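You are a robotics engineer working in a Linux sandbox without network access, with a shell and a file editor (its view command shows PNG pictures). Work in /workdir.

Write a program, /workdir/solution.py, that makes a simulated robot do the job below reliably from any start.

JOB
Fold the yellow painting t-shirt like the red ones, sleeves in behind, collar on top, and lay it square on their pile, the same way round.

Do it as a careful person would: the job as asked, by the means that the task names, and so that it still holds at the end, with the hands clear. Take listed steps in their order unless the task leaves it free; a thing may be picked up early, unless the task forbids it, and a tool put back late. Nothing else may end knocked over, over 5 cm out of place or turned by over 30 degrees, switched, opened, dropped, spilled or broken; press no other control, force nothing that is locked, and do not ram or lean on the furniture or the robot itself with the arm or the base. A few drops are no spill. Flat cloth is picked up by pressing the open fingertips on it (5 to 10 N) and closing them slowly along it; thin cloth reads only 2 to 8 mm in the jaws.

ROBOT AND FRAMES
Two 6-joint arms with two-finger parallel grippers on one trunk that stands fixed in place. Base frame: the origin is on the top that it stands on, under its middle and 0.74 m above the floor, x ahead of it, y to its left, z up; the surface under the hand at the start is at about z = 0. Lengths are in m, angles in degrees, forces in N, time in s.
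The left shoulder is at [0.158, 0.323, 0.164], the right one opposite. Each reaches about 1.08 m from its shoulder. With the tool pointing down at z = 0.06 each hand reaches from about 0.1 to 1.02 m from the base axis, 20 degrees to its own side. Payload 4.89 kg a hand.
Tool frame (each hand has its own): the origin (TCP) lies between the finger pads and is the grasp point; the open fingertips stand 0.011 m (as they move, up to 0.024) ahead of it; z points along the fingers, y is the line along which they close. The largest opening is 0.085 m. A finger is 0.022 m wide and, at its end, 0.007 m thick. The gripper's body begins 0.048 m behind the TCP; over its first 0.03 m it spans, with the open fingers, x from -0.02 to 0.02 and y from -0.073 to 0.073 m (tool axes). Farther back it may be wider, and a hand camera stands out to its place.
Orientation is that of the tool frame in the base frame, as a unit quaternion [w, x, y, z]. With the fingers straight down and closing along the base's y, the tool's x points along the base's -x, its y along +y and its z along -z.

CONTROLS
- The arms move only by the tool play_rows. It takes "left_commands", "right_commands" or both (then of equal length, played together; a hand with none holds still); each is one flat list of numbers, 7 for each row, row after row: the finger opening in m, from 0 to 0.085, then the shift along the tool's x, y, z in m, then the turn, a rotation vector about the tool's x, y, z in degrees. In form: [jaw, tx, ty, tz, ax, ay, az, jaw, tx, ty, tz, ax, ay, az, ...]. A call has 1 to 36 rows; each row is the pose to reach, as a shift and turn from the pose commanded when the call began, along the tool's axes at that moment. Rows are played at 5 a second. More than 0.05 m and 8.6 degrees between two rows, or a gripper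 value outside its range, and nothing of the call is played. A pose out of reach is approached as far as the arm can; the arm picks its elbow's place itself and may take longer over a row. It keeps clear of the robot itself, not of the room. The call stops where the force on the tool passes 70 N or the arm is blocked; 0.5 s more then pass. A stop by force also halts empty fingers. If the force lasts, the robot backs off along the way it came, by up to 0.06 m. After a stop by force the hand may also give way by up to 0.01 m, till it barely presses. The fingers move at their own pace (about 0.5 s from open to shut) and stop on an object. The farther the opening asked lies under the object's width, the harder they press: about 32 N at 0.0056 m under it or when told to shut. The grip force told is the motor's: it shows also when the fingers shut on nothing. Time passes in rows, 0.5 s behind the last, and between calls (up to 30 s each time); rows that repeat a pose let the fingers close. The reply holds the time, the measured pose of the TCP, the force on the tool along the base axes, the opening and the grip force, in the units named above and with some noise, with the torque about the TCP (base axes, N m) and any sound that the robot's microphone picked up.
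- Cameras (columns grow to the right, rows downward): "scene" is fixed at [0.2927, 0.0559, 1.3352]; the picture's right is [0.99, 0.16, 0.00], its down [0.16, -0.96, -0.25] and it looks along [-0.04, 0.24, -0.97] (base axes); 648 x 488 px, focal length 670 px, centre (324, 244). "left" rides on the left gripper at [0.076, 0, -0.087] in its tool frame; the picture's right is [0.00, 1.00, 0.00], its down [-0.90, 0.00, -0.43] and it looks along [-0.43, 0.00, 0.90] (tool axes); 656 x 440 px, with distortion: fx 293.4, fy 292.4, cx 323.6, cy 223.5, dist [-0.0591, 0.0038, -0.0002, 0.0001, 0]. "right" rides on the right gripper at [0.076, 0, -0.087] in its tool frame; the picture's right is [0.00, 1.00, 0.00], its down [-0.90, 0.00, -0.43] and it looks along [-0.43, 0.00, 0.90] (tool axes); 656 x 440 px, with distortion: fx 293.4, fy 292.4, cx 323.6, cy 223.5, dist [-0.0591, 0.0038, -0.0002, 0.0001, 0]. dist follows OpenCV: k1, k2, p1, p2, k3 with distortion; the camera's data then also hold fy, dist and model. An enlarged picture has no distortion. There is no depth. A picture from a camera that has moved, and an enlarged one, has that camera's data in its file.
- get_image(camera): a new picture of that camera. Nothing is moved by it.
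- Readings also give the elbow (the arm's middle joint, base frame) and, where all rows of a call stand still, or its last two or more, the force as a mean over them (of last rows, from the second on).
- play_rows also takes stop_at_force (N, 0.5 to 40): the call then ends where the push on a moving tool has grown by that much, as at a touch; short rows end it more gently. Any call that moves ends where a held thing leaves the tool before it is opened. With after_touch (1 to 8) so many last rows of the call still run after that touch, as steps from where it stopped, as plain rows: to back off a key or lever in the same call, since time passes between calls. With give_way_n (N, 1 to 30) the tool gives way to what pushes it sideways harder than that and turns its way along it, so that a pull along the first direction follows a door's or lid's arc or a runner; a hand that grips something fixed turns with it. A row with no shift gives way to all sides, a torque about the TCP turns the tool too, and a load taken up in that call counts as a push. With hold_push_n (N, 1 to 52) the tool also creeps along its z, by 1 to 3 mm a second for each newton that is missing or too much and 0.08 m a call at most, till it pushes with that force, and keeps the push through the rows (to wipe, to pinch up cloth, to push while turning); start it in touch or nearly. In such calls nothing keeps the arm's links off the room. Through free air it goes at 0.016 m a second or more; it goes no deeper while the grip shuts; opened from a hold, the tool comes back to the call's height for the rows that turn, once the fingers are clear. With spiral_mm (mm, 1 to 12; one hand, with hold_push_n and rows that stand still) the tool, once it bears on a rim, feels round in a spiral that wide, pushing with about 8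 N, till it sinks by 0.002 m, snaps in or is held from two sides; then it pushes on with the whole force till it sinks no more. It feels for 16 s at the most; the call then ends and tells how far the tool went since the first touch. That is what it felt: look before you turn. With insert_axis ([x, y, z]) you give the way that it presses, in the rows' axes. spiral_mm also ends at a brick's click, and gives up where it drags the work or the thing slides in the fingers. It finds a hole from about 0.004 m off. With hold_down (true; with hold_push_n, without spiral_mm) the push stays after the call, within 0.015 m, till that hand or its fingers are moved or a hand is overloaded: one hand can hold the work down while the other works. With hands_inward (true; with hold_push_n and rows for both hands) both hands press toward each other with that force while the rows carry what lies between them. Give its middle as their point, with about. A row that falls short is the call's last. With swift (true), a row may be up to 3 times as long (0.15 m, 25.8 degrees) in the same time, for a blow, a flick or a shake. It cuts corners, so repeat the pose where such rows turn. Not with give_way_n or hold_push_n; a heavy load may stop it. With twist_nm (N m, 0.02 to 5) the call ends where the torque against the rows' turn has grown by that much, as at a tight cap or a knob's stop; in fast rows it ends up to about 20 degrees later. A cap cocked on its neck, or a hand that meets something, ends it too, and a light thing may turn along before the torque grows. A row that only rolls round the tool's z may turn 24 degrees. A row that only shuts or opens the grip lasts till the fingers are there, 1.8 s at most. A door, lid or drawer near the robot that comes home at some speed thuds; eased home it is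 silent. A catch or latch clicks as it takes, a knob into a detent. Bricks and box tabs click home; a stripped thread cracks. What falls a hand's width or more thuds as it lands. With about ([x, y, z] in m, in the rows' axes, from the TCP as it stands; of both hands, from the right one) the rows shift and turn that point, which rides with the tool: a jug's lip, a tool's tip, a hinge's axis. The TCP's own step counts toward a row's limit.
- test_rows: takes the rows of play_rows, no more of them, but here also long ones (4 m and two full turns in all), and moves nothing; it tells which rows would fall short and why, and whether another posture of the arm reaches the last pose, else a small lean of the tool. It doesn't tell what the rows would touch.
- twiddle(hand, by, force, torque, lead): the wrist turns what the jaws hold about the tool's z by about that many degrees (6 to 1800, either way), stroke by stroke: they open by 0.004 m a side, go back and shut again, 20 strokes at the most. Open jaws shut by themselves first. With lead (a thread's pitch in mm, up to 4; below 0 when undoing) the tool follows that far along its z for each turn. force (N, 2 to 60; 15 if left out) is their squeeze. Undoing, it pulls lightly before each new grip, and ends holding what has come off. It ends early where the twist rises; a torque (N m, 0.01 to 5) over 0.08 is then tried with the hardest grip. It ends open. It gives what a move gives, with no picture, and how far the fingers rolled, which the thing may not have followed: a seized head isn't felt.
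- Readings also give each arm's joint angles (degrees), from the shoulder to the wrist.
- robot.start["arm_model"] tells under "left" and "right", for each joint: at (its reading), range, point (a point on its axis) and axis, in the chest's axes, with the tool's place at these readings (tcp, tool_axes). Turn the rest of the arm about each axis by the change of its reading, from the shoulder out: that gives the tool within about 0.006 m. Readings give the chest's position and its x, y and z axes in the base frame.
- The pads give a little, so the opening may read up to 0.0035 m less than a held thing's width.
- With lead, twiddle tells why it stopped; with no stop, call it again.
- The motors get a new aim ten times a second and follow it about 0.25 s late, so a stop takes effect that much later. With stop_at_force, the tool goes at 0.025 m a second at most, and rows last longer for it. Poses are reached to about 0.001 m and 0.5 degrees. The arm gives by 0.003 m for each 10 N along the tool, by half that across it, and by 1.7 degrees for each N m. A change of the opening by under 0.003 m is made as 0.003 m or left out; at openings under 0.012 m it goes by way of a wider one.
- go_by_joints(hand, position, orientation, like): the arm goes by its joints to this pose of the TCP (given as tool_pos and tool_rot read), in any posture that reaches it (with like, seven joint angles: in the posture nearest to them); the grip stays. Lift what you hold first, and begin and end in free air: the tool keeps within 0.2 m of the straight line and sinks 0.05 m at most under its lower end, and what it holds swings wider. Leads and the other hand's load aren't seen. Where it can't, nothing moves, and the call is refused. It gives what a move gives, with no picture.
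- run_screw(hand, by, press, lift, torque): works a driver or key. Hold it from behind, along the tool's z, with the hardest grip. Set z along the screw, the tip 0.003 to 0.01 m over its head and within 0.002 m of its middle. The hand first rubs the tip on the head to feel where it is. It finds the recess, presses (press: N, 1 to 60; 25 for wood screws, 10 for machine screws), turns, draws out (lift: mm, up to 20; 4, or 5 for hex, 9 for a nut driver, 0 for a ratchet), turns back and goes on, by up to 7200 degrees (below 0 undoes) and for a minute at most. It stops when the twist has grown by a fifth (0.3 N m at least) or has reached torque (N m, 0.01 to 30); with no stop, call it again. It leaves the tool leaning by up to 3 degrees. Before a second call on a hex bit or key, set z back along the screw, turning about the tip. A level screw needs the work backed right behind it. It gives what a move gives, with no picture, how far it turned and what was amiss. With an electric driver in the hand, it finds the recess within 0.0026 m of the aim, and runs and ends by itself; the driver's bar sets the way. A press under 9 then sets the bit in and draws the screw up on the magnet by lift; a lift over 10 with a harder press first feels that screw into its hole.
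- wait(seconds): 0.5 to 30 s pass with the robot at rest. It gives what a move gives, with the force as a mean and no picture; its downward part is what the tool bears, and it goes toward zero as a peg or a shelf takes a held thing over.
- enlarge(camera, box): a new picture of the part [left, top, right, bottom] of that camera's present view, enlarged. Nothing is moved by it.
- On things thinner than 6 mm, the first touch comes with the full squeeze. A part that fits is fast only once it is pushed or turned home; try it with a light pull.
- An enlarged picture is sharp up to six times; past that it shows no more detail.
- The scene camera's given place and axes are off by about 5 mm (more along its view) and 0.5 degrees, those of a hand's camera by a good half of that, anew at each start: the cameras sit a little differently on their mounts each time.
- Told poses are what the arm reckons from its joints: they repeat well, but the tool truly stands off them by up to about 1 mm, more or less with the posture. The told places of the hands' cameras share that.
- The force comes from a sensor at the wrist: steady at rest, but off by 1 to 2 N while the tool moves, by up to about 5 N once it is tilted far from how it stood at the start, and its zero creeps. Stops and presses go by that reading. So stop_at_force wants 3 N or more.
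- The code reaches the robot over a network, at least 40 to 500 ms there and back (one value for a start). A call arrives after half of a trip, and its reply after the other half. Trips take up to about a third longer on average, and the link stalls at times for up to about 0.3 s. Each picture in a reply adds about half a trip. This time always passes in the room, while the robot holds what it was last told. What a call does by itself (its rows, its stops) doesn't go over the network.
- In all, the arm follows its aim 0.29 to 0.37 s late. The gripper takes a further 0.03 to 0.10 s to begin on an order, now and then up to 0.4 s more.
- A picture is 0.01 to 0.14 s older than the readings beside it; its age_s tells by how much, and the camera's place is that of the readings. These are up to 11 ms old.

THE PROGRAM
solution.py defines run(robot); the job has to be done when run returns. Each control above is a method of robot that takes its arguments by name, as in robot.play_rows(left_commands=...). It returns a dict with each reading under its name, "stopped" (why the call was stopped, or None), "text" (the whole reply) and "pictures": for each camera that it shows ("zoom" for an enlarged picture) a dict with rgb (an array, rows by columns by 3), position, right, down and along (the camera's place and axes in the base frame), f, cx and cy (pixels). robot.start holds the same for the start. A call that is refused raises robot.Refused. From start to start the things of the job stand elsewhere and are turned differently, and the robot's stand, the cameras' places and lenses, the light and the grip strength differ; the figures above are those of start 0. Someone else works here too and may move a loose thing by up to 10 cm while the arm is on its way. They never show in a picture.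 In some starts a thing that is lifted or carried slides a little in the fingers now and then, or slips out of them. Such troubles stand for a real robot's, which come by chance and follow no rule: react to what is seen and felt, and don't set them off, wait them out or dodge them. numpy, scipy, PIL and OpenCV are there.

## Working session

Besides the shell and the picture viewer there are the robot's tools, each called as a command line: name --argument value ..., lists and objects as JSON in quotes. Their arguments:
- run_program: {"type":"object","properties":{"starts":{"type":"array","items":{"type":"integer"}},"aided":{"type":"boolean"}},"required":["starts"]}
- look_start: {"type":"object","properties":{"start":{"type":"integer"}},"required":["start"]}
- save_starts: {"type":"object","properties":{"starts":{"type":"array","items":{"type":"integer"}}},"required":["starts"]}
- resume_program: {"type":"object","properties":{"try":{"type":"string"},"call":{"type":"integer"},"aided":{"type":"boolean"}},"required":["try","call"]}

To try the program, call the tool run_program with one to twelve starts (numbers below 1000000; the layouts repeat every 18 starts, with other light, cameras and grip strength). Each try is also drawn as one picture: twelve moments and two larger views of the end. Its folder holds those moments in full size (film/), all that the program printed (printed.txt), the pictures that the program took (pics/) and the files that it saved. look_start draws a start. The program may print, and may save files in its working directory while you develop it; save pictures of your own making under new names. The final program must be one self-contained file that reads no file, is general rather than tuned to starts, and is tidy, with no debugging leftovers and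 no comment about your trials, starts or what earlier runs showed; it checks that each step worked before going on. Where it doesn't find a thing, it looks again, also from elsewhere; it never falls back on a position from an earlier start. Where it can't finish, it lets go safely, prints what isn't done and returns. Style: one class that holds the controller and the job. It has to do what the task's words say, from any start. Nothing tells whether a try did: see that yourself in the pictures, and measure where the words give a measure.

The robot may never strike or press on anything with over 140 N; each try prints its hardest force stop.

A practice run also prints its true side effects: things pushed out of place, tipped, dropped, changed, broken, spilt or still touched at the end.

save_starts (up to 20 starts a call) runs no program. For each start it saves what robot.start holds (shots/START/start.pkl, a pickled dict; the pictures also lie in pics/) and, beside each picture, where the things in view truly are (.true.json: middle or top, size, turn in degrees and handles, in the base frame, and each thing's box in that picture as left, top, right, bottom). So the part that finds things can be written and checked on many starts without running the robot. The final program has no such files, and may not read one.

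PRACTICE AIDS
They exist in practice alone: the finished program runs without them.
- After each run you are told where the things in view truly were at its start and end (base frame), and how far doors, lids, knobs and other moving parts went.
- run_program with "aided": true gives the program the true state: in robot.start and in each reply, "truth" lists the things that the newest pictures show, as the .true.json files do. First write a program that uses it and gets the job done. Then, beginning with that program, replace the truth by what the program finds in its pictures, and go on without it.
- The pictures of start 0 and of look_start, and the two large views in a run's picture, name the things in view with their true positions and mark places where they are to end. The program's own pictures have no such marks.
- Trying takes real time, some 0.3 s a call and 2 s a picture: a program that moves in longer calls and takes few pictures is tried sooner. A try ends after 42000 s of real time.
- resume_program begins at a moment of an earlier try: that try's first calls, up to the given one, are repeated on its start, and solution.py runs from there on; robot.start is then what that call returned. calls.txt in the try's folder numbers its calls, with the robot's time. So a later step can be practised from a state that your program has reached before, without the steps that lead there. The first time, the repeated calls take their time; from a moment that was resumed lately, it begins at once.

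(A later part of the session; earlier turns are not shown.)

```bash
cd /workdir/w; cat motion.py; cat motion2.py
```

```text
class ShirtFolder:
    """The controller of the two arms and the job that they do."""

    def __init__(self, robot):
        self.robot = robot
        self.state = robot.start
        self.arms = [arm_sizes(robot.start["arm_model"][name], robot.start["chest position"])
                     for name in NAME]
        self.at = np.array([self.measured(hand, easy_yaw(hand, 0), OPEN) for hand in HANDS])
        self.holding = set()
        self.walls = [BACK_WALL, FRONT_WALL]

    # The arms

    def read(self, hand, what):
        return np.array(self.state[f"{NAME[hand]}_{what}"], float)

    def measured(self, hand, yaw, jaw):
        """The pose that the hand reports, with its yaw counted near the given one."""
        turn = Rotation.from_quat(np.roll(self.read(hand, "tool_rot"), -1)).as_matrix()
        along = turn[:, 2]
        lean = -along[:2] * np.degrees(np.arccos(min(1, -along[2]))) / (np.hypot(*along[:2]) + 1e-9)
        leaned = tool_frames(pose((0, 0), 0, 0, lean)[None])[1][0]
        yaw = nearest_turn(-bearing(leaned.T @ turn[:, 0]), yaw)
        return np.array([*(self.read(hand, "tool_pos") + TIP * along), yaw, *lean, jaw])

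    def links(self, hand, poses):
        """The arm at these poses: its parts as rows of balls (x, y, z, radius), how far back its
        elbow stands, and whether its joints reach."""
        arm = self.arms[hand]
        tcp, turns = tool_frames(poses)
        along = turns[:, :, 2]
        wrist = tcp - arm["hand"] * along
        x, y = (wrist - arm["base"])[:, :2].T
        swing = np.arctan2(y, x) + SIDE[hand] * np.arcsin(np.minimum(1, arm["offset"] / np.hypot(x, y)))
        ahead = np.c_[np.cos(swing), np.sin(swing), 0 * swing]
        aside = np.c_[np.sin(swing), -np.cos(swing), 0 * swing]
        out, across = unit(np.cross(aside, along)), SIDE[hand] * aside
        bend = wrist - arm["wrist"] * out
        forward, up = ((bend - arm["base"]) * ahead).sum(1), (bend - arm["base"])[:, 2]
        span = np.hypot(forward, up)
        cosine = (arm["upper"] ** 2 + span ** 2 - arm["fore"] ** 2) / (2 * arm["upper"] * span)
        slope = (np.arctan2(up, forward) + np.arccos(np.clip(cosine, -1, 1)))[:, None]
        base = arm["base"] + 0 * wrist
        elbow = base + arm["upper"] * (np.cos(slope) * ahead + np.sin(slope) * [0, 0, 1])
        shoulder, cuff = arm["shoulder"] * across, bend - arm["offset"] * across
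        camera = tcp + turns @ CAMERA

        def balls(*parts):
            rows = [np.linspace(np.c_[a, radius + 0 * x], np.c_[b, radius + 0 * x], count, axis=1)
                    for a, b, radius, count in parts]
            return np.concatenate(rows, axis=1)

        roll = np.degrees(np.arctan2((np.cross(out, turns[:, :, 0]) * along).sum(1),
                                     -(out * turns[:, :, 0]).sum(1)))
        roll = nearest_turn(roll, poses[:, 3] - np.degrees(swing))
        return dict(
            root=balls((base * [1, 1, 0.3], base, 0.07, 3), (base + shoulder / 2, base + shoulder * 1.15, 0.06, 3),
                       (base + shoulder, elbow + shoulder, 0.05, 9)),
            arm=balls((elbow, elbow + shoulder, 0.06, 4), (elbow, cuff, 0.04, 9)),
            wrist=balls((cuff, bend, 0.045, 4), (bend, wrist, 0.045, 3)),
            hand=balls((wrist, tcp - 0.08 * along, 0.044, 5), (camera, camera, 0.025, 1),
                       (tcp - 0.04 * along, tcp, 0.02, 2)),
            rear=np.minimum(elbow[:, 0] - 0.053 * across[:, 0], elbow[:, 0] + 0.207 * across[:, 0])
            - 0.06 * np.abs(ahead[:, 0]),
            reaches=(np.hypot(x, y) > arm["offset"] + 0.03) & (span > 0.125)
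            & (span < arm["upper"] + arm["fore"] - 0.012) & (np.abs(roll) < 170))

    @staticmethod
    def gap(first, second):
        """The least distance between two sets of balls, for each row."""
        apart = np.linalg.norm(first[:, :, None, :3] - second[:, None, :, :3], axis=3)
        return (apart - first[:, :, None, 3] - second[:, None, :, 3]).min(axis=(1, 2))

    def room(self, rows, cloth=None):
        """The least room that the arms have in these rows: from each other, the trunk, the walls,
        the table and any hanging cloth. It is below zero where they cannot go."""
        arms = [self.links(hand, rows[:, hand]) for hand in HANDS]
        if not all(arm["reaches"].all() and arm["rear"].min() > self.walls[0] for arm in arms):
            return -1.0
        moving = [np.concatenate([arm["arm"], arm["wrist"], arm["hand"]], axis=1) for arm in arms]
        least = [self.gap(*moving) - 0.005]
        for hand, arm in enumerate(arms):
            x, y, z, radius = moving[hand].T
            least += [np.hypot(x, y) - radius - 0.05, self.walls[1] + 0.02 - x - radius, z - radius + 0.02,
                      self.gap(arm["wrist"], arm["root"][:, 3:]) - 0.044, self.gap(arm["hand"], arm["root"]) - 0.04,
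                      self.gap(moving[1 - hand], arm["root"]) - 0.035]
            if cloth is not None:
                least.append(self.gap(np.concatenate([arm["root"], arm["arm"], arm["wrist"]], axis=1), cloth))
        return min(part.min() for part in least)

    def keep_off_wall(self, rows, ease):
        """The rows with each hand leaning forward by as much as keeps its elbow off the wall."""
        rows, index = rows.copy(), np.arange(len(rows))
        for hand in HANDS:
            extra = np.zeros(len(rows))
            for _ in range(20):
                leaning = rows[:, hand] + np.outer(extra, np.eye(7)[4])
                too_far = self.links(hand, leaning)["rear"] < self.walls[0] + 0.002
                if not too_far.any():
                    break
                extra += 2.5 * too_far
            rows[:, hand, 4] += (extra - ease * np.abs(index[:, None] - index)).max(axis=1)
        return rows

    @staticmethod
    def subdivide(start, rows, shift, turn):
        """Rows from start through the given ones, none farther than shift and turn from the last."""
        rows = np.array([start, *rows])
        tcp, turns = tool_frames(rows.reshape(-1, 7))
        tcp, turns = tcp.reshape(-1, 2, 3), turns.reshape(-1, 2, 3, 3)
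        change = np.diff(rows, axis=0)
        angles = np.maximum(np.linalg.norm(change[..., 3:6], axis=2), np.degrees(np.arccos(np.clip(
            (np.einsum("nhij,nhij->nh", turns[1:], turns[:-1]) - 1) / 2, -1, 1))))
        counts = np.maximum(np.linalg.norm(np.diff(tcp, axis=0), axis=2) / shift, angles / turn)
        result = []
        for first, last, count in zip(rows, rows[1:], np.ceil(counts.max(axis=1) + 1e-9).astype(int)):
            leg = np.linspace(first, last, count + 1)[1:]
            leg[..., 6] = last[:, 6]
            result.extend(leg)
        return np.array(result)

    def rows(self, route, shift=ROW_SHIFT, turn=ROW_TURN, start=None):
        """The poses of both hands along the route, row by row."""
        start = self.at if start is None else start
        corners = [start]
        for step in route:
            corners.append(np.array([step.get(hand, corners[-1][hand]) for hand in HANDS]))
        rows = self.subdivide(start, corners[1:], 0.95 * shift, 0.95 * turn)
        return self.subdivide(start, self.keep_off_wall(rows, turn / 2), shift, turn)

    def commands(self, rows):
        """The rows as the robot takes them, for the hands that have something to do."""
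        busy = [hand for hand in HANDS if np.abs(rows[:, hand] - self.at[hand]).max() > 1e-6]
        commands = {}
        for hand in busy or HANDS:
            tcp, turns = tool_frames(np.vstack([self.at[hand], rows[:, hand]]))
            turned = Rotation.from_matrix(turns[0].T @ turns[1:]).as_rotvec(degrees=True)
            table = np.c_[rows[:, hand, 6], (tcp[1:] - tcp[0]) @ turns[0], turned]
            commands[f"{NAME[hand]}_commands"] = table.ravel().tolist()
        return commands

    def allowed(self, route):
        """Whether the robot says that it can follow the route from here."""
        rows = self.rows(route, 0.3, 60)
        rows = rows[np.unique(np.linspace(0, len(rows) - 1, CALL_ROWS).round().astype(int))]
        try:
            return "fall short" not in self.robot.test_rows(**self.commands(rows))["text"]
        except self.robot.Refused:
            return False

    def play(self, route, shift=ROW_SHIFT):
        """Move along the route. Raises RuntimeError where an arm is stopped or the cloth is lost."""
        rows = self.rows(route, shift)
        while len(rows):
            batch, rows = rows[:CALL_ROWS], rows[CALL_ROWS:]
            self.state = self.robot.play_rows(**self.commands(batch))
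            self.at = batch[-1].copy()
            stopped = self.state["stopped"]
            if stopped or self.error() > 0.015:
                reached = self.readings(batch[-1])
                row = np.abs((batch - reached)[..., :6] * [1, 1, 1, 0.005, 0.005, 0.005]).sum(axis=(1, 2)).argmin()
                self.at = self.readings(batch[row])
                if "left the tool" not in str(stopped):
                    raise RuntimeError(f"an arm did not get where it should ({stopped or 'it fell short'})")
                rest = [*batch[row + 1:], *rows]
                rows = self.subdivide(self.at, rest, shift, ROW_TURN) if rest else []
            if not all(self.has_cloth(hand) for hand in self.holding):
                raise RuntimeError("the shirt slipped out of a hand")

    def readings(self, near):
        return np.array([self.measured(hand, near[hand, 3], near[hand, 6]) for hand in HANDS])

    def error(self):
        return np.linalg.norm((self.readings(self.at) - self.at)[:, :3], axis=1).max()

    def has_cloth(self, hand):
        return 0.001 < self.read(hand, "width") < 0.03

    def ways_to(self, goal):
        """Routes through free air to the poses of the goal, the simplest first."""
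        def raised(step):
            return {hand: at_height(p, max(p[2], TRAVEL_HEIGHT)) for hand, p in step.items()}

        up, over = raised(dict(enumerate(self.at))), raised(goal)
        rest = {hand: pose((0.44, 0.3 * SIDE[hand]), 0.22, -70 * SIDE[hand], jaw=self.at[hand, 6])
                for hand in HANDS}
        in_turn = [[{hand: p} for hand, p in order] for order in itertools.permutations(over.items())]
        for detour in ([], [rest], *([{hand: rest[hand]}] for hand in HANDS)):
            for across in ([over], *in_turn[:2 * len(goal) - 2]):
                route = [up, *detour, *across, {**up, **goal}]
                yield [step for step in route if step is not up or self.at[:, 2].min() < TRAVEL_HEIGHT]

    def within_reach(self, route):
        """Whether the model lets the arms follow the route, once they stand at its first step."""
        first = np.array([route[0].get(hand, self.at[hand]) for hand in HANDS])
        start = self.keep_off_wall(first[None], 0)[0]
        return self.room(self.rows(route, 0.07, 20, start)) >= 0

    def approach(self, routes, purpose):
        """Go to the first step of the first route that can be followed, and return that route."""
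        for route in routes:
            if self.within_reach(route):
                ways = (way for way in self.ways_to(route[0]) if self.room(self.rows(way, 0.07, 20)) >= 0)
                for way in itertools.islice(ways, 2):
                    if self.allowed(way + route[1:]):
                        self.play(way)
                        if self.error() > 0.0015:
                            self.at = self.readings(self.at)
                        return route
        raise RuntimeError(f"the arms find no way to {purpose}")

    def parking_places(self, hand):
        """Poses out of the other hand's way, the nearest to the work first."""
        side = SIDE[hand]
        for place, height, yaw in (((0.42, 0.42), 0.2, -70), ((0.45, 0.65), 0.3, -30), ((0.3, 0.82), 0.36, 0)):
            yield pose((place[0], side * place[1]), height, side * yaw, jaw=self.at[hand, 6])

    def alone(self, hand, route):
        """The route of one hand, once for each place at which the other hand can wait."""
        for parked in self.parking_places(1 - hand):
            yield [{hand: route[0], 1 - hand: parked}, *({hand: p} for p in route[1:])]

    # The cameras

    def views(self, spot, radius):
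        """Steps that put a hand's camera over the spot, with nothing of the arms in its way."""
        height = radius / 0.42
        cone = np.array([[[*(spot + share * radius * heading(angle)), (1 - share) * height, 0.01]
                          for share in (0.4, 0.6, 0.8) for angle in range(0, 360, 30)]])
        near = RIGHT if spot[1] < -0.2 else LEFT
        for hand, yaw in itertools.product((near, 1 - near), (0, -40, 40, -80)):
            looking = pose((0, 0), 0, SIDE[hand] * yaw, 11.5 * heading(SIDE[hand] * yaw), OPEN)
            tcp, turns = tool_frames(looking[None])
            looking[:3] = [*spot, height] - tcp[0] - turns[0] @ CAMERA
            for route in self.alone(hand, [looking]):
                rows = self.keep_off_wall(np.array([[route[0][LEFT], route[0][RIGHT]]]), 0)
                if abs(rows[0, hand, 4] - looking[4]) < 6 and self.room(rows, cone) >= 0:
                    yield route

    def picture(self, hand):
        return self.robot.get_image(camera=NAME[hand])["pictures"][NAME[hand]]

    def look(self, spot, radius):
        """A picture from above that shows the table within the radius of the spot."""
        step, = self.approach(self.views(spot, radius), "look at the table")
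        return self.picture(max(HANDS, key=lambda hand: step[hand][2] + step[hand][6] - np.linalg.norm(step[hand][:2] - spot)))

    # Handling cloth

    def pinch(self, grips, inward):
        """Press the open fingertips on the cloth and shut them along it, drifting inward."""
        before = {hand: self.read(hand, "wrist_force")[2] for hand in grips}
        self.play([{hand: shifted(grip, rise=rise) for hand, grip in grips.items()} for rise in (0.022, 0.01, 0)])
        for _ in range(3):
            push = {hand: self.read(hand, "wrist_force")[2] - before[hand] for hand in grips}
            amiss = {hand: force - 7.5 for hand, force in push.items() if not 3.5 < force < 14}
            if not amiss:
                break
            self.play([{hand: shifted(self.at[hand], rise=0.0004 * excess) for hand, excess in amiss.items()}])
        opening = max(grip[6] for grip in grips.values())
        jaws = [*np.arange(opening - 0.007, 0.0115, -0.007), 0, 0]
        self.play([{hand: shifted(self.at[hand], 0.009 * share * inward[hand], 0.003 * share, jaw=jaw) for hand in grips}
                   for share, jaw in zip(np.linspace(0, 1, len(jaws) + 1)[1:], jaws)])
        self.holding = {hand for hand in grips if self.has_cloth(hand)}
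        return len(self.holding) == len(grips)

    @staticmethod
    def stroke(ends, onward, jaw=0.03):
        """A route that lets go at these poses and strokes the edge flat in the given directions."""
        moves = ((0.002, 0), (0.004, 0), (0.006, 0.001), (0.025, 0.005), (0.045, 0.01), (0.05, 0.05))
        return [{hand: shifted(end, by * onward[hand], rise, jaw=jaw) for hand, end in ends.items()}
                for by, rise in moves]

    def release(self, route):
        self.holding = set()
        self.play(route)

    # The pile

    def pile_frame(self, view, outline):
        """The frame of the top shirt: its middle, and the direction from its collar to its fold."""
        centre, _, angle = cv2.minAreaRect(outline.astype(np.float32))
        fits = [fit(PILE_SHAPE, outline, np.array([*centre, angle + turn])) for turn in range(0, 360, 90)]
        creases = np.abs(cv2.Laplacian(cv2.GaussianBlur(np.log(view[..., 0]), (0, 0), 1), cv2.CV_32F))
        ring = np.array([(-0.092, 0) + radius * heading(angle) for radius in np.arange(0.03, 0.065, 0.003)
                         for angle in range(-60, 61, 5)])

        def collar_score(candidate):
            frame, gaps = candidate
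            cells = np.round((to_table(frame, ring) - VIEW_ORIGIN) / CELL).astype(int)
            return creases[tuple(np.clip(cells, 0, np.subtract(VIEW_CELLS, 1)).T)].mean() / (gaps.mean() + 0.002)

        frame, gaps = max(fits, key=collar_score)
        return frame if gaps.mean() < 0.006 else None

    @staticmethod
    def track(start, goal, count):
        """The frames along the arc that carries the start frame into the goal frame."""
        turn = nearest_turn(goal[2] - start[2], 0)
        shares = np.linspace(0, 1, count)
        spin = 1j * np.radians(turn + 1e-3)
        path = complex(*(goal - start)[:2]) * np.expm1(spin * shares) / np.expm1(spin)
        return start + np.c_[path.real, path.imag, turn * shares]

    def pushes(self, start, goal):
        """Routes on which open fingers, low against one face of the pile, steer it to the goal."""
        frames = self.track(start, goal, 9)
        step = to_frame(start, self.track(start, goal, 200)[1, :2])
        face = 90 * round(bearing(step) / 90)
        skew = np.radians(bearing(step) - face)
        bend = np.radians(frames[-1, 2] - frames[0, 2]) / (199 * np.linalg.norm(step))
        depth = (WIDTH if face % 180 else LENGTH) / 2
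        contact = -depth * np.tan(skew) - 0.0064 * bend / np.cos(skew)
        contact -= np.clip(contact, -0.025, 0.025)

        def pushing(hand, turn, frame, back, height):
            ahead = frame[2] + face
            place = frame[:2] - (depth + 0.006 + back) * heading(ahead) + contact * heading(ahead + 90)
            yaw = easy_yaw(hand, start[2] + face + turn) + frame[2] - start[2]
            return pose(place + 0.013 * np.sin(np.radians(22)) * heading(ahead), height - 0.012, yaw, -22 * heading(ahead), OPEN)

        near = LEFT if start[1] + goal[1] > 0 else RIGHT
        for hand, turn in itertools.product((near, 1 - near), (180, 0)):
            route = [pushing(hand, turn, start, 0.035, 0.1), pushing(hand, turn, start, 0.03, 0.012),
                     *(pushing(hand, turn, frame, 0, 0.008) for frame in frames),
                     pushing(hand, turn, frames[-1], 0.03, 0.012), pushing(hand, turn, frames[-1], 0.04, 0.1)]
            yield from self.alone(hand, route)

    def slide(self, start, goal):
        route = self.approach(self.pushes(start, goal), "slide the pile")
        self.play(route[1:2])
        self.play(route[2:-2], 0.02)
        self.play(route[-2:])
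```

```bash
cd /workdir/w; cat shim.py; cat x1.py; cat t7.py; cat mock.py; cat util.py; cat m.py
```

```text
# ---------------------------------------------------------------- development only
import pickle, time
class Spy:
    def __init__(s, robot):
        s.r = robot; s.Refused = robot.Refused; s.start = dict(robot.start); s.t0 = time.time(); s.t = s.start['t']; s.truth = s.start.get('truth'); s.n = 0
        if 'arm_model' not in s.start: s.start['arm_model'] = pickle.load(open('/workdir/shots/0/start.pkl', 'rb'))['arm_model']
    def log(s, *a): print('[%5.1f|%4.0f|%3d]' % (s.t, time.time() - s.t0, s.n), *a, flush=True, file=open('log.txt', 'a'))
    def show(s):
        for t in s.truth or []:
            if 'paint' in t['name']: s.log('   own', t['own_corners'], 'neck', t['neck'], 'open', t['lies_open'], 'top', t['top_z'])
            if 'red t' in t['name']: s.log('   red', t['centre'], t['yaw'] - 90)
    def __getattr__(s, name):
        def call(**k):
            r = getattr(s.r, name)(**k); s.n += 1; s.t = r.get('t', s.t); s.truth = r.get('truth', s.truth)
            if name == 'play_rows':
                n = len(next(iter(k.values()))) // 7
                s.log('rows', n, *[f"{h[0]}{np.round(r[h+'_tool_pos'],3)} F{r[h+'_wrist_force']} w{r[h+'_width']}" for h in NAME if h + '_commands' in k], (r['stopped'] or '')[:150], ' '.join(l[:150] for l in r['text'].split('\n') if 'short' in l or 'sound' in l))
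            elif name == 'test_rows':
                if 'short' in r['text']: s.log('test', r['text'][:130].replace('\n', ' '))
            else:
                s.log(name, k.get('camera', ''))
                if name == 'get_image': s.show()
            return r
        return call
def run(robot):
    spy=Spy(robot); s=ShirtFolder(spy); s.walls[1]=9; s.at[RIGHT,6]=0.03
    def pile(spot):
        v=top_view(s.look(spot,0.17),0.034); f=s.pile_frame(v,outline_of(red(v))); spy.log('pile',f.round(3)); return f
    p0=pile(np.array([0.31,0.43]))
    s.slide(p0,np.array([0.345,0.25,4.]))
    p=pile(np.array([0.345,0.25]))
    c=outline_of(yellow(top_view(s.look(np.array([0.4,0]),0.17),0.012)))
    k=c[(c[:,0]>0.31)&(c[:,0]<0.36)]; G={}
    for h in HANDS:
        y=SIDE[h]*((k[:,1]*SIDE[h]).max()-0.024); e=c[np.abs(c[:,1]-y)<0.003]; G[h]=pose(e[np.argmin(e[:,0])]+0.008*X,0,-90*SIDE[h],jaw=0.047)
    half=np.linalg.norm((G[0]-G[1])[:2])/2; spy.log(G,half)
    def P(a,h,toe,pitch):
        o={}
        for hand in HANDS:
            side=SIDE[hand]; d=p[2]+side*toe
            o[hand]=pose(to_table(p,(a-LENGTH/2,side*half)),PILE_HEIGHT+h,easy_yaw(hand,d-90*side),pitch*heading(d))
        return o
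    lift=[{h:shifted(G[h],a*X,z,l*X,0) for h in HANDS} for a,z,l in((0.03,0.07,0),(0.1,0.16,0),(0.14,0.29,25))]
    over=[P(0.06,0.25,10,35),P(0,0.235,10,40)]; lay=[P(0.005,0.19,10,40),P(0.1,0.1,10,30),P(0.185,0.035,10,15),P(0.203,0.016,10,10)]
    rel=s.stroke(lay[-1],{h:heading(p[2]) for h in HANDS})
    s.approach([[{h:at_height(G[h],HOVER_HEIGHT) for h in HANDS},G,*lift,*over,*lay,*rel]],'x')
    spy.log(s.pinch(G,{h:X for h in HANDS}))
    s.play(lift+over+over[-1:]*3); s.play(lay,0.025); s.picture(LEFT); s.release(rel)
    s.look(p[:2],0.17); spy.enlarge(camera='left',box=[200,40,460,260])
    s.approach([[{RIGHT:pose((0.5,-0.02),0.08,110,45*heading(-80),OPEN),LEFT:pose((0.45,0.6),0.3,-30,jaw=OPEN)}]],'y'); s.picture(RIGHT)
    s.slide(p,p0); s.look(p0[:2],0.17)
from mock import *; import time
G=runpy.run_path('/workdir/solution.py'); globals().update({k:v for k,v in G.items() if k[0]!='_'}); s=ShirtFolder(Mock(0,[]))
def P(pile,facing,a,h,style,half=0.07):
    near=LEFT if pile[1]>0 else RIGHT; f,e=axes(pile)*facing; o={}
    for hand in HANDS:
        o[hand]=pose(pile[:2]+(a-LENGTH/2)*facing*f+SIDE[hand]*half*e,PILE_HEIGHT+h,easy_yaw(hand,bearing(f)-90*SIDE[hand]),style[0]*f+style[1 if hand==near else 2]*SIDE[hand]*e)
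    return o
def cloth(pile,a,h):
    return np.array([[[*to_table(pile,(a*u-LENGTH/2,w)),PILE_HEIGHT+0.015+u*h,0.03] for u in np.linspace(0,1,6) for w in(-0.08,-0.04,0,0.04,0.08)]])
def ok(pile,facing,a,h,st):
    o=P(pile,facing,a,h,st); return s.room(np.array([[o[0],o[1]]]),cloth(pile,a,h))>=0.005
HANG=[(p,a,b) for p in (20,35,50,0) for a,b in((5,5),(-5,20),(-20,40))]
END=[(p,a,b) for p in (10,0,25,-15,45) for a,b in((5,5),(-5,20),(-15,35))]
def styles(pile,facing):
    b=next((st for st in END if ok(pile,facing,0.203,0.016,st)),None)
    a=b and next((st for st in HANG if ok(pile,facing,0,0.22,st)),None)
    return a and (a,b)
def slidable(a,b,facing):
    if np.allclose(a,b): return True,0,0
    fr=s.track(a,b,9); step=to_frame(a,s.track(a,b,200)[1,:2]); skew=(bearing(step)+45)%90-45; bend=np.radians(b[2]-a[2])/(199*np.linalg.norm(step))
    if abs(skew)>SK or abs(bend)>2.5: return False,skew,bend
    box=np.array([(x,y) for x in np.linspace(-1,1,5) for y in np.linspace(-1,1,5)])*[LENGTH/2,WIDTH/2]
    pts=np.vstack([to_table(f,box) for f in fr[1:]]); d0=min(np.linalg.norm(to_table(a,box)-arm['base'][:2],axis=1).min() for arm in s.arms)
    if min(np.linalg.norm(pts-arm['base'][:2],axis=1).min() for arm in s.arms)<min(0.11,d0) or np.abs(pts[:,1]).min()<0.125 or pts[:,0].max()>(0.58 if facing>0 else 0.7): return False,skew,bend
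    return any(s.within_reach(r) for r in s.pushes(a,b)) and any(s.within_reach(r) for r in s.pushes(b,a)),skew,bend
SK=float(sys.argv[1])
for i in map(int,sys.argv[2:]):
    t=time.time(); T=truth(i)['top']; pile=np.array([*T['centre'][:2],T['yaw']-90]); facing=1 if heading(pile[2])[0]>0 else -1
    s.walls=[BACK_WALL,9] if facing>0 else [-9,FRONT_WALL]
    goals=[np.array([x,y*np.sign(pile[1]),pile[2]+a]) for x in np.arange(0.32,0.56,0.03) for y in np.arange(0.24,0.5,0.04) for a in(0,-12,12,-24,24,-36,36)]
    goals=[pile]+sorted(goals,key=lambda g:np.linalg.norm((g-pile)*[1,1,0.004])); n=0
    for g in goals:
        r=slidable(pile,g,facing)
        if not r[0]: continue
        st=styles(g,facing)
        if st: print(i,pile,g.round(2),np.round(r[1:],1),st,round(time.time()-t,1),flush=True); n+=1
        if n==3 or (n and g is pile): break
    if not n: print(i,'NONE')
# kinematic stand-in: python3 mock.py start  (pictures are drawn from simple polygons)
import sys,os,runpy,copy; sys.path.insert(0,'/workdir/w')
from util import *
from scipy.spatial.transform import Rotation as Rot
class Refused(Exception): pass
class Mock:
    Refused=Refused
    def __init__(s,i,things):
        s.start=start(i); s.t=0; s.things=things; s.P={}; s.w={}
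        for h in('left','right'): s.P[h]=np.array(s.start[h+'_tool_pos']),Rot.from_quat(np.roll(s.start[h+'_tool_rot'],-1)).as_matrix(); s.w[h]=0.085
    def rep(s):
        r={'stopped':None,'text':'','t':s.t}
        for h,(p,R) in s.P.items():
            r[h+'_tool_pos']=np.round(p,4).tolist(); r[h+'_tool_rot']=np.roll(Rot.from_matrix(R).as_quat(),1).tolist(); r[h+'_wrist_force']=[0,0,7 if p[2]<0.028 else 0]; r[h+'_width']=round(max(0.005,s.w[h]),3)
        return r
    def play_rows(s,**k):
        for h in s.P:
            if h+'_commands' in k:
                rows=np.reshape(k[h+'_commands'],(-1,7)); p0,R0=s.P[h]; n=len(rows); assert n<=36
                for r in rows:
                    p,R=p0+R0@r[1:4],R0@Rot.from_rotvec(np.radians(r[4:])).as_matrix()
                    assert np.linalg.norm(p-s.P[h][0])<=0.05 and np.degrees(Rot.from_matrix(R.T@s.P[h][1]).magnitude())<=8.6 and 0<=r[0]<=0.085
                    s.P[h]=p,R; s.w[h]=r[0]
        s.t+=0.7+0.2*n; return s.rep()
    def get_image(s,camera):
        p,R=s.P[camera]; C=np.array([[0,1,0],[-0.9018,0,-0.4322],[-0.4322,0,0.9018]])@R.T
        pic=dict(position=p+R@[0.076,0,-0.087],right=C[0],down=C[1],along=C[2],f=293.,cx=328,cy=220); im=np.full((440,656,3),(200,170,135),np.uint8)
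        for col,z,poly in (s.things() if callable(s.things) else s.things):
            d=(np.c_[poly,np.full(len(poly),z)]-pic['position'])@C.T
            if (d[:,2]>0.01).all(): cv2.fillPoly(im,[np.round((d[:,:2]/d[:,2:]*293+[327.5,219.5])*16).astype(np.int32)],col,cv2.LINE_AA,4)
        pic['rgb']=im; return {'pictures':{camera:pic}}
    def enlarge(s,camera,box): return {'pictures':{'zoom':s.get_image(camera)['pictures'][camera]}}
    def test_rows(s,**k): return {'text':''}
def pile_polys(G,f):
    S=G['PILE_SHAPE']; n=len(S)//2; poly=np.vstack([S[:n],S[n:][::-1]]); a=np.radians(np.arange(-80,81,10))
    ring=np.vstack([np.c_[np.cos(a),np.sin(a)]*0.05,np.c_[np.cos(a),np.sin(a)][::-1]*0.047])+[-0.092,0]
    return [((190,80,80),0.034,G['to_table'](f,poly)),((150,60,60),0.034,G['to_table'](f,ring))]
import json,cv2,numpy as np,pickle
def load(path):
    p=json.load(open(path+'.json')); p={k:(np.array(v) if isinstance(v,list) else v) for k,v in p.items()}
    p['rgb']=cv2.imread(path+'.png')[:,:,::-1].copy(); return p
def start(i): return pickle.load(open(f'/workdir/shots/{i}/start.pkl','rb'))
def truth(i):
    out={}
    for c in ('scene','left','right'):
        for t in json.load(open(f'/workdir/shots/{i}/pics/000_{c}.true.json'))['things'] or []:
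            if 'paint' in t['name']: out['shirt']=t
            if 'red t' in t['name']: out['top' if t['centre'][2]>0.02 else 'low']=t
    return out
import sys,glob,cv2,numpy as np,os
# m.py run cols width [picture name patterns]
d=sorted(glob.glob('/workdir/runs/'+(sys.argv[1] if sys.argv[1]!='-' else '')+'*'))[-1]; cols=int(sys.argv[2]); w=int(sys.argv[3]); fs=[]
for p in sys.argv[4:] or ['*']: fs+=sorted(glob.glob(f'{d}/{p}.png' if '/' in p else f'{d}/pics/{p}.png'))
ims=[]
for f in fs:
    im=cv2.imread(f); h=int(w*0.68); k=min(w/im.shape[1],h/im.shape[0])
    im=cv2.resize(im,None,fx=k,fy=k,interpolation=cv2.INTER_AREA if k<1 else cv2.INTER_CUBIC)
    c=np.zeros((h,w,3),np.uint8); c[:min(h,im.shape[0]),:min(w,im.shape[1])]=im[:h,:w]
    cv2.putText(c,os.path.basename(f)[:-4],(3,14),0,0.5,(255,0,255),1); ims.append(c)
while len(ims)%cols: ims.append(np.zeros_like(ims[0]))
cv2.imwrite('/tmp/m.png',np.vstack([np.hstack(ims[i:i+cols]) for i in range(0,len(ims),cols)]))
```

```bash
cd /workdir/dev; ls; wc -l *.py; cat e5.py; echo ------; cat e7.py; echo -----; cat e11.py
```

```text
base.py
cap.py
e1.py
e10.py
e11.py
e12.py
e13.py
e2.py
e3.py
e4.py
e5.py
e6.py
e7.py
e8.py
e9.py
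feas.py
fit.py
geo.py
kin.py
last.sh
mk.sh
mock.py
mont.py
vis.py
  101 base.py
   27 cap.py
   12 e1.py
   22 e10.py
   39 e11.py
   21 e12.py
   44 e13.py
   17 e2.py
    6 e3.py
   16 e4.py
   27 e5.py
   26 e6.py
   42 e7.py
   18 e8.py
   25 e9.py
   25 feas.py
   29 fit.py
   14 geo.py
   95 kin.py
   35 mock.py
   14 mont.py
   25 vis.py
  680 total
def run(robot):
    s=Dev(robot); s.state()
    p=s.pic('left'); m,c=ymask(rect(p)); a=s.cmd['right'][0][:2]
    tip=c[np.argmax(np.linalg.norm(c-a,axis=1))]; g,u=inset(m,tip); s.log('tip',tip,g,u,yaw_out(u))
    s.pinch3({'left':(g,near(yaw_out(u),-90))}); s.pic('left','pinch')
    d=np.linalg.norm(g-a); s.log('d',d)
    def spread(d,x1):
        s.fast({h:s.up(h,0.1) for h in HANDS},s.both(0.42,0.3,d-0.02),s.both(0.5,0.42,d),hold=1); s.state('up'); s.truth()
        f0=s.last['right_wrist_force'][1]-s.last['left_wrist_force'][1]
        for k in range(1,8):
            if d>0.47: break
            d+=0.02
            s.path(s.both(0.5,0.42,d)); s.state('stretch %.3f'%d)
            if s.last['right_wrist_force'][1]-s.last['left_wrist_force'][1]>f0+2.5: break
        s.truth(); s.pic('left','str'); d-=0.015
        s.fast(s.both(0.52,0.3,d),s.both(0.42,0.2,d),s.both(0.3,0.09,d),s.both(x1+0.04,0.04,d),s.both(x1,0.035,d)); s.state('laid'); s.truth()
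    spread(d,0.2)
    s.grip('left',0.04,hold=0)
    s.fast({'left':s.lean('left',s.cmd['left'][0]+[0.02,0.02,0.1],-90)},{'left':s.over('left',0.44,0.05,0.5)}); s.state()
    p=s.pic('left'); s.truth(); s.zoom('left',[130,20,480,280])
    m,c=ymask(rect(p)); a=s.cmd['right'][0][:2]
    tip=c[np.argmax(c[:,0])]; g,u=inset(m,tip); s.log('tip',tip,g,u,yaw_out(u))
    s.pinch3({'left':(g,near(yaw_out(u),-90))}); s.pic('left','pinch')
    spread(min(0.34,np.linalg.norm(g-a)),0.17)
    s.grip(HANDS,0.04,hold=0)
    s.fast({h:s.lean(h,s.cmd[h][0]+[0.02,0,0.1],a) for h,a in zip(HANDS,(-90,90))},{'left':s.over('left',0.44,0.0,0.5),'right':([0.42,-0.45,0.25],down(60))}); s.state()
    s.pic('left'); s.truth(); s.zoom('left',[150,20,500,280])
------
def run(robot):
    s=Dev(robot); s.state(); s.jaw={h:0.04 for h in HANDS}
    p=s.pic('left'); m,c=ymask(rect(p))
    L=c[np.argmax(c@[1,0.6])]; R=c[np.argmax(c@[1,-0.6])]; e=(L-R)/np.linalg.norm(L-R); n=np.array([e[1],-e[0]])
    gl=L-0.013*n-0.016*e; gr=R-0.013*n+0.016*e
    s.fast({'left':([0.44,0.15,0.25],down(-60))})
    s.pinch5({'left':(gl,down(yaw_out(e)),-n),'right':(gr,down(yaw_out(-e)),-n)})
    d=np.linalg.norm(gl-gr)+0.003
    s.fast({h:s.up(h,0.08) for h in HANDS},s.both(0.45,0.35,d),s.both(0.56,0.5,d),s.both(0.61,0.5,d),hold=1); s.state('up'); s.truth()
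    s.fast(s.both(0.56,0.43,d),s.both(0.41,0.27,d),s.both(0.27,0.12,d),s.both(0.19,0.045,d),s.both(0.135,0.035,d)); s.state('laid')
    s.let({h:(-1,0) for h in HANDS})
    p,t=s.survey('flat',0.5); m,c=ymask(rect(p))
    own=np.array(t['own_corners'])[:,:2]; hem=own[:2].mean(0); ax=np.array(t['neck'][:2])-hem; ax/=np.linalg.norm(ax); e=np.array([-ax[1],ax[0]])
    def sleeves(c,lim):
        n=0
        for h,sg in(('left',1),('right',-1)):
            w=(c-hem)@e*sg; w[(c-hem)@ax<0.27]=0
            if w.max()<lim: continue
            k=c[w>w.max()-0.012].mean(0); g=k-0.01*e*sg; dist=(k-hem)@e*sg-0.095; s.log(h,g,dist); n+=1
            if h=='right': s.fast({'left':s.up('left',0.05)},{'left':([0.42,0.35,0.2],down(-30)),'right':([*g,0.15],down(yaw_out(-ax)))})
            s.pinch5({h:(g,down(yaw_out(-ax)),-e*sg)})
            s.path(*s.arc2({h:(k-(2*dist-0.04)*e*sg,dist*0.6,down(yaw_out(-ax)))}),step=0.04); s.let({h:-e*sg})
        return n
    sleeves(c,0.1)
    p,t=s.survey('sleeves',0.5); m,c=ymask(rect(p))
    G={};T={}
    for h,sg in(('left',1),('right',-1)):
        k=c[np.argmax((c-hem)@(e*sg-ax))]; g=k+0.018*ax-0.012*e*sg; dist=(k-hem)@e*sg-0.095; s.log(h,g,dist)
        R=rot([*ax,0],-12*sg)@down(yaw_out(-ax))
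        G[h]=(g,down(yaw_out(-ax)),-e*sg); T[h]=(g-(2*dist-0.04)*e*sg,dist*0.55,rot([*ax,0],-20*sg)@down(yaw_out(-ax)))
    s.fast({'left':([0.35,0.2,0.2],down(0))})
    s.pinch5(G); s.path(*s.arc2(T)); s.state('hemfold'); s.let({'left':(0,0),'right':(0,0)},jaw=0.03)
    s.fast({'left':([0.25,0.15,0.15],),'right':([0.25,-0.15,0.15],)})
    p,t=s.survey('sides',0.5); m,c=ymask(rect(p))
    if sleeves(c,0.115): p,t=s.survey('fixed',0.5); m,c=ymask(rect(p))
    G={};T={}; top=((c-hem)@ax).max()
    for h,sg in(('left',1),('right',-1)):
        k=c[np.argmax((c-hem)@(e*sg-ax))]; g=k+0.015*ax-0.02*e*sg; s0=(k-hem)@ax; dist=top-0.229-s0; s.log(h,g,dist)
        G[h]=(g,down(yaw_out(e*sg)),ax); T[h]=(g+(2*dist-0.055)*ax,dist*0.7,down(yaw_out(e*sg)))
    s.fast({'left':([0.35,0.15,0.2],down(-60))})
    s.pinch5(G); s.path(*s.arc2(T,0.055)); s.state('fold'); s.let({h:ax for h in HANDS})
    p,t=s.survey('packet',0.5)
-----
def run(robot):
    s=Dev2(robot); s.state(); s.jaw={h:0.04 for h in HANDS}
    c=ymask(rect(s.pic('left'),0.008))[1]
    x,r=fit(c,[0.11,0,0]); s.log(x,np.round(r*1000)); o,A=frame(x); ax,e=A; yaw=np.degrees(x[2])
    W=lambda a,b:o+a*ax+b*e
    for sg,near_,far_ in ((1,'left','right'),(-1,'right','left')):
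        L=(c-o)@A.T; L[:,1]*=sg
        hem=L[np.abs(L[:,0]-0.028)<0.006][:,1].max()
        up=L[L[:,0]>0.26]; k=up[up[:,1]>up[:,1].max()-0.012].mean(0); s.log('hem',hem,'sleeve',k)
        G={near_:(W(0.025,sg*(hem-0.005)),down(yaw+180),-sg*e),far_:(W(k[0],sg*(k[1]-0.005)),down(yaw+180),-sg*e)}
        s.fast({'left':([0.45,0.2,0.25],down(-90)),'right':([0.42,-0.25,0.2],down(90))},{near_:([0.25,sg*0.2,0.14],rot([0,1,0],15)@down(-sg*170)),far_:([0.48,-sg*0.05,0.16],down(sg*170))})
        s.pinch5(G)
        for lean in (0,10,20,30,40):
            T={near_:(W(0.025,sg*(2*0.082-(hem-0.025)+0.007)),0.022,rot([*e,0],lean)@down(yaw+180)),
               far_:(W(k[0],sg*(2*0.085-(k[1]-0.025)+0.007)),0.55*(k[1]-0.12),rot([*ax,0],sg*20)@down(yaw+180))}
            arc=s.arc2(T,0.038)
            rel=[{h:(arc[-1][h][0]+[*(-sg*e*a),b],arc[-1][h][1],0.03) for h in HANDS} for a,b in((0.002,0),(0.004,0),(0.006,0.001),(0.025,0.005),(0.045,0.01),(0.05,0.05))]
            if s.ok(*arc,*rel): break
        s.log('lean',lean); s.fast(*arc); s.state('folded'); s.fast(*rel)
        s.fast({near_:([0.25,sg*0.1,0.14],),far_:([0.45,-sg*0.1,0.14],)})
        if sg==1: continue
        c=s.look('side')
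        L=(c-o)@A.T; s.log('outline',[(a,np.round(L[np.abs(L[:,0]-a)<0.004][:,1].min(),3),np.round(L[np.abs(L[:,0]-a)<0.004][:,1].max(),3)) for a in (0.03,0.1,0.2,0.3,0.37)])
    S={'left':1,'right':-1}; G={}; top=L[:,0].max()
    for h,sg in S.items():
        k=L[(L[:,0]>0.015)&(L[:,0]<0.03)][:,1]; w=(k*sg).max()-0.024; s0=L[np.abs(L[:,1]*sg-w)<0.008][:,0].min(); G[h]=(s0,w*sg)
    s.log(G,top)
    s.fast({'left':([0.4,0.2,0.25],down(-90)),'right':([0.4,-0.2,0.2],down(90))})
    for roll in (0,8,16):
        P={h:(W(G[h][0]+0.005,G[h][1]),rot([*ax,0],-S[h]*roll)@down(yaw-90*S[h]),ax) for h in S}
        if s.ok({h:([*P[h][0],0.1],P[h][1]) for h in S},{h:([*P[h][0],0.023],) for h in S}): break
    s.log('roll',roll); s.pinch5(P)
    for roll in (roll,16,24):
        T={h:(W(2*(top-0.229)-(G[h][0]+0.025)-0.014+0.012,G[h][1]),0.11,rot([*e,0],35)@rot([*ax,0],-S[h]*roll)@down(yaw-90*S[h])) for h in S}
        arc=s.arc2(T,0.052)
        rel=[{h:(arc[-1][h][0]+[*(ax*a),b],arc[-1][h][1],0.03) for h in HANDS} for a,b in((0.002,0),(0.004,0),(0.006,0.001),(0.025,0.004),(0.045,0.01),(0.05,0.05))]
        if s.ok(*arc,*rel): break
    s.log('roll',roll); s.fast(*arc); s.state('folded'); s.fast(*rel)
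    c=s.look('packet'); L=(c-o)@A.T; s.log(L.min(0),L.max(0))
```

```bash
cd /workdir; ls runs; ls runs/011_start0/pics runs/015_start0/pics; ls shots; nproc; free -g; cat shots/0/pics/000_scene.true.json | head -c 3000
```

```text
002_start1
003_start0
004_start0
005_start0
006_start0
007_start0
008_start0
009_start0
010_start0
011_start0
012_start0
013_start0
014_start0
015_start0
016_start0
017_start0
018_start0
019_start0
020_start0
runs/011_start0/pics:
062_left.json
062_left.png
073_left.json
073_left.png
074_zoom.json
074_zoom.png
089_left.json
089_left.png
090_zoom.json
090_zoom.png
100_left.json
100_left.png
101_zoom.json
101_zoom.png
110_left.json
110_left.png
111_zoom.json
111_zoom.png

runs/015_start0/pics:
075_left.json
075_left.png
096_left.json
096_left.png
097_zoom.json
097_zoom.png
108_left.json
108_left.png
109_zoom.json
109_zoom.png
0
1
10
11
12
13
14
15
16
17
2
3
4
5
6
7
8
9
2
               total        used        free      shared  buff/cache   available
Mem:               3           0           3           0           0           3
Swap:              0           0           0
{"time_s": 0.0, "things": [{"name": "painting t-shirt", "centre": [0.231, 0.147, 0.026], "corners": [[0.347, 0.159, 0.005], [0.257, 0.244, 0.031], [0.104, 0.191, 0.007], [0.244, 0.033, 0.008]], "top_z": 0.073, "own_corners": [[0.212, 0.146, 0.001], [0.266, 0.107, 0.001], [0.301, 0.082, 0.005], [0.141, 0.188, 0.001]], "lies_open": 0.24, "neck": [0.277, 0.042, 0.001], "box": [242, 306, 361, 422]}, {"name": "teal box left front ear", "centre": [0.47, 0.622, 0.002], "handles": [[0.491, 0.631, 0.002]], "moves": "turns", "axis": [0.0, -1.0, 0.0], "pivot": [0.443, 0.621, 0.002], "now": -0.0, "shut_open": [90.0, 0.0], "box": [438, 145, 466, 164]}, {"name": "teal box left side", "centre":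 [0.382, 0.622, 0.002], "moves": "turns", "axis": [-1.0, 0.0, 0.0], "pivot": [0.382, 0.643, 0.002], "now": 0.0, "shut_open": [90.0, 0.0], "box": [380, 134, 440, 162]}, {"name": "teal box front wall", "centre": [0.468, 0.745, 0.002], "moves": "turns", "axis": [0.0, -1.0, 0.0], "pivot": [0.446, 0.745, 0.002], "now": -0.0, "shut_open": [90.0, 0.0], "box": [442, 69, 472, 148]}, {"name": "teal box wall top", "centre": [0.493, 0.745, 0.002], "moves": "turns", "axis": [0.0, -1.0, 0.0], "pivot": [0.489, 0.745, 0.002], "now": -0.0, "shut_open": [90.0, 0.0], "box": [462, 70, 473, 146]}, {"name": "teal box inner wall", "centre": [0.517, 0.745, 0.002], "handles": [[0.53, 0.745, 0.002]], "moves": "turns", "axis": [0.0, -1.0, 0.0], "pivot": [0.496, 0.745, 0.002], "now": 0.0, "shut_open": [90.0, 0.0], "box": [465, 85, 489, 148]}, {"name": "teal box", "centre": [0.382, 0.745, 0.002], "size": [0.203, 0.128, 0.003], "yaw": 90.0, "tilt": 0, "foot_top_z": [0.0, 0.003], "box": [382, 50, 450, 144]}, {"name": "teal box left back ear", "centre": [0.297, 0.622, 0.002], "handles": [[0.279, 0.631, 0.002]], "moves": "turns", "axis": [0.0, 1.0, 0.0], "pivot": [0.321, 0.621, 0.002], "now": 0.0, "shut_open": [90.0, 0.0], "box": [358, 132, 383, 152]}, {"name": "teal box back wall", "centre": [0.296, 0.745, 0.002], "moves": "turns", "axis": [0.0, 1.0, 0.0], "pivot": [0.318, 0.745, 0.002], "now": -0.0, "shut_open": [90.0, 0.0], "box": [362, 47, 396, 134]}, {"name": "folded red t-shirt", "centre": [0.31, 0.433, 0.031], "size": [0.189, 0.229, 0.021], "yaw": 85.0, "tilt": 0, "foot_top_z": [0.021, 0.042], "box": [306, 172, 424, 274]}, {"name": "teal box right front ear", "centre": [0.47, 0.868, 0.002], "handles": [[0.491, 0.864, 0.002]], "moves": "turns", "axis": [0.0, -1.0, 0.0], "pivot": [0.443, 0.869, 0.002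], "now": -0.0, "shut_open": [90.0, 0.0]}, {"name": "folded red t-shirt", "centre": [0.3, 0.435, 0.01], "size": [0.189, 0.229, 0.021], "yaw": 83.0, "tilt": 0, "foot_top_z": [-0.002, 0.022], "box": [306, 191, 402, 280]}, {"name": "teal box left lid wing", "centre": [0.213, 0.632, 0.002], "handles": [[0.203, 0.621, 0.002]], "moves": "turns", "axis": [-1.0, 0.0, 0.0], "pivot": [0.215, 0.648, 0.002], "now": 0.0, "shut_open": [90.0, 0.0], "box": [311, 121, 360, 141]}, {"name": "teal box right side", "centre":
```

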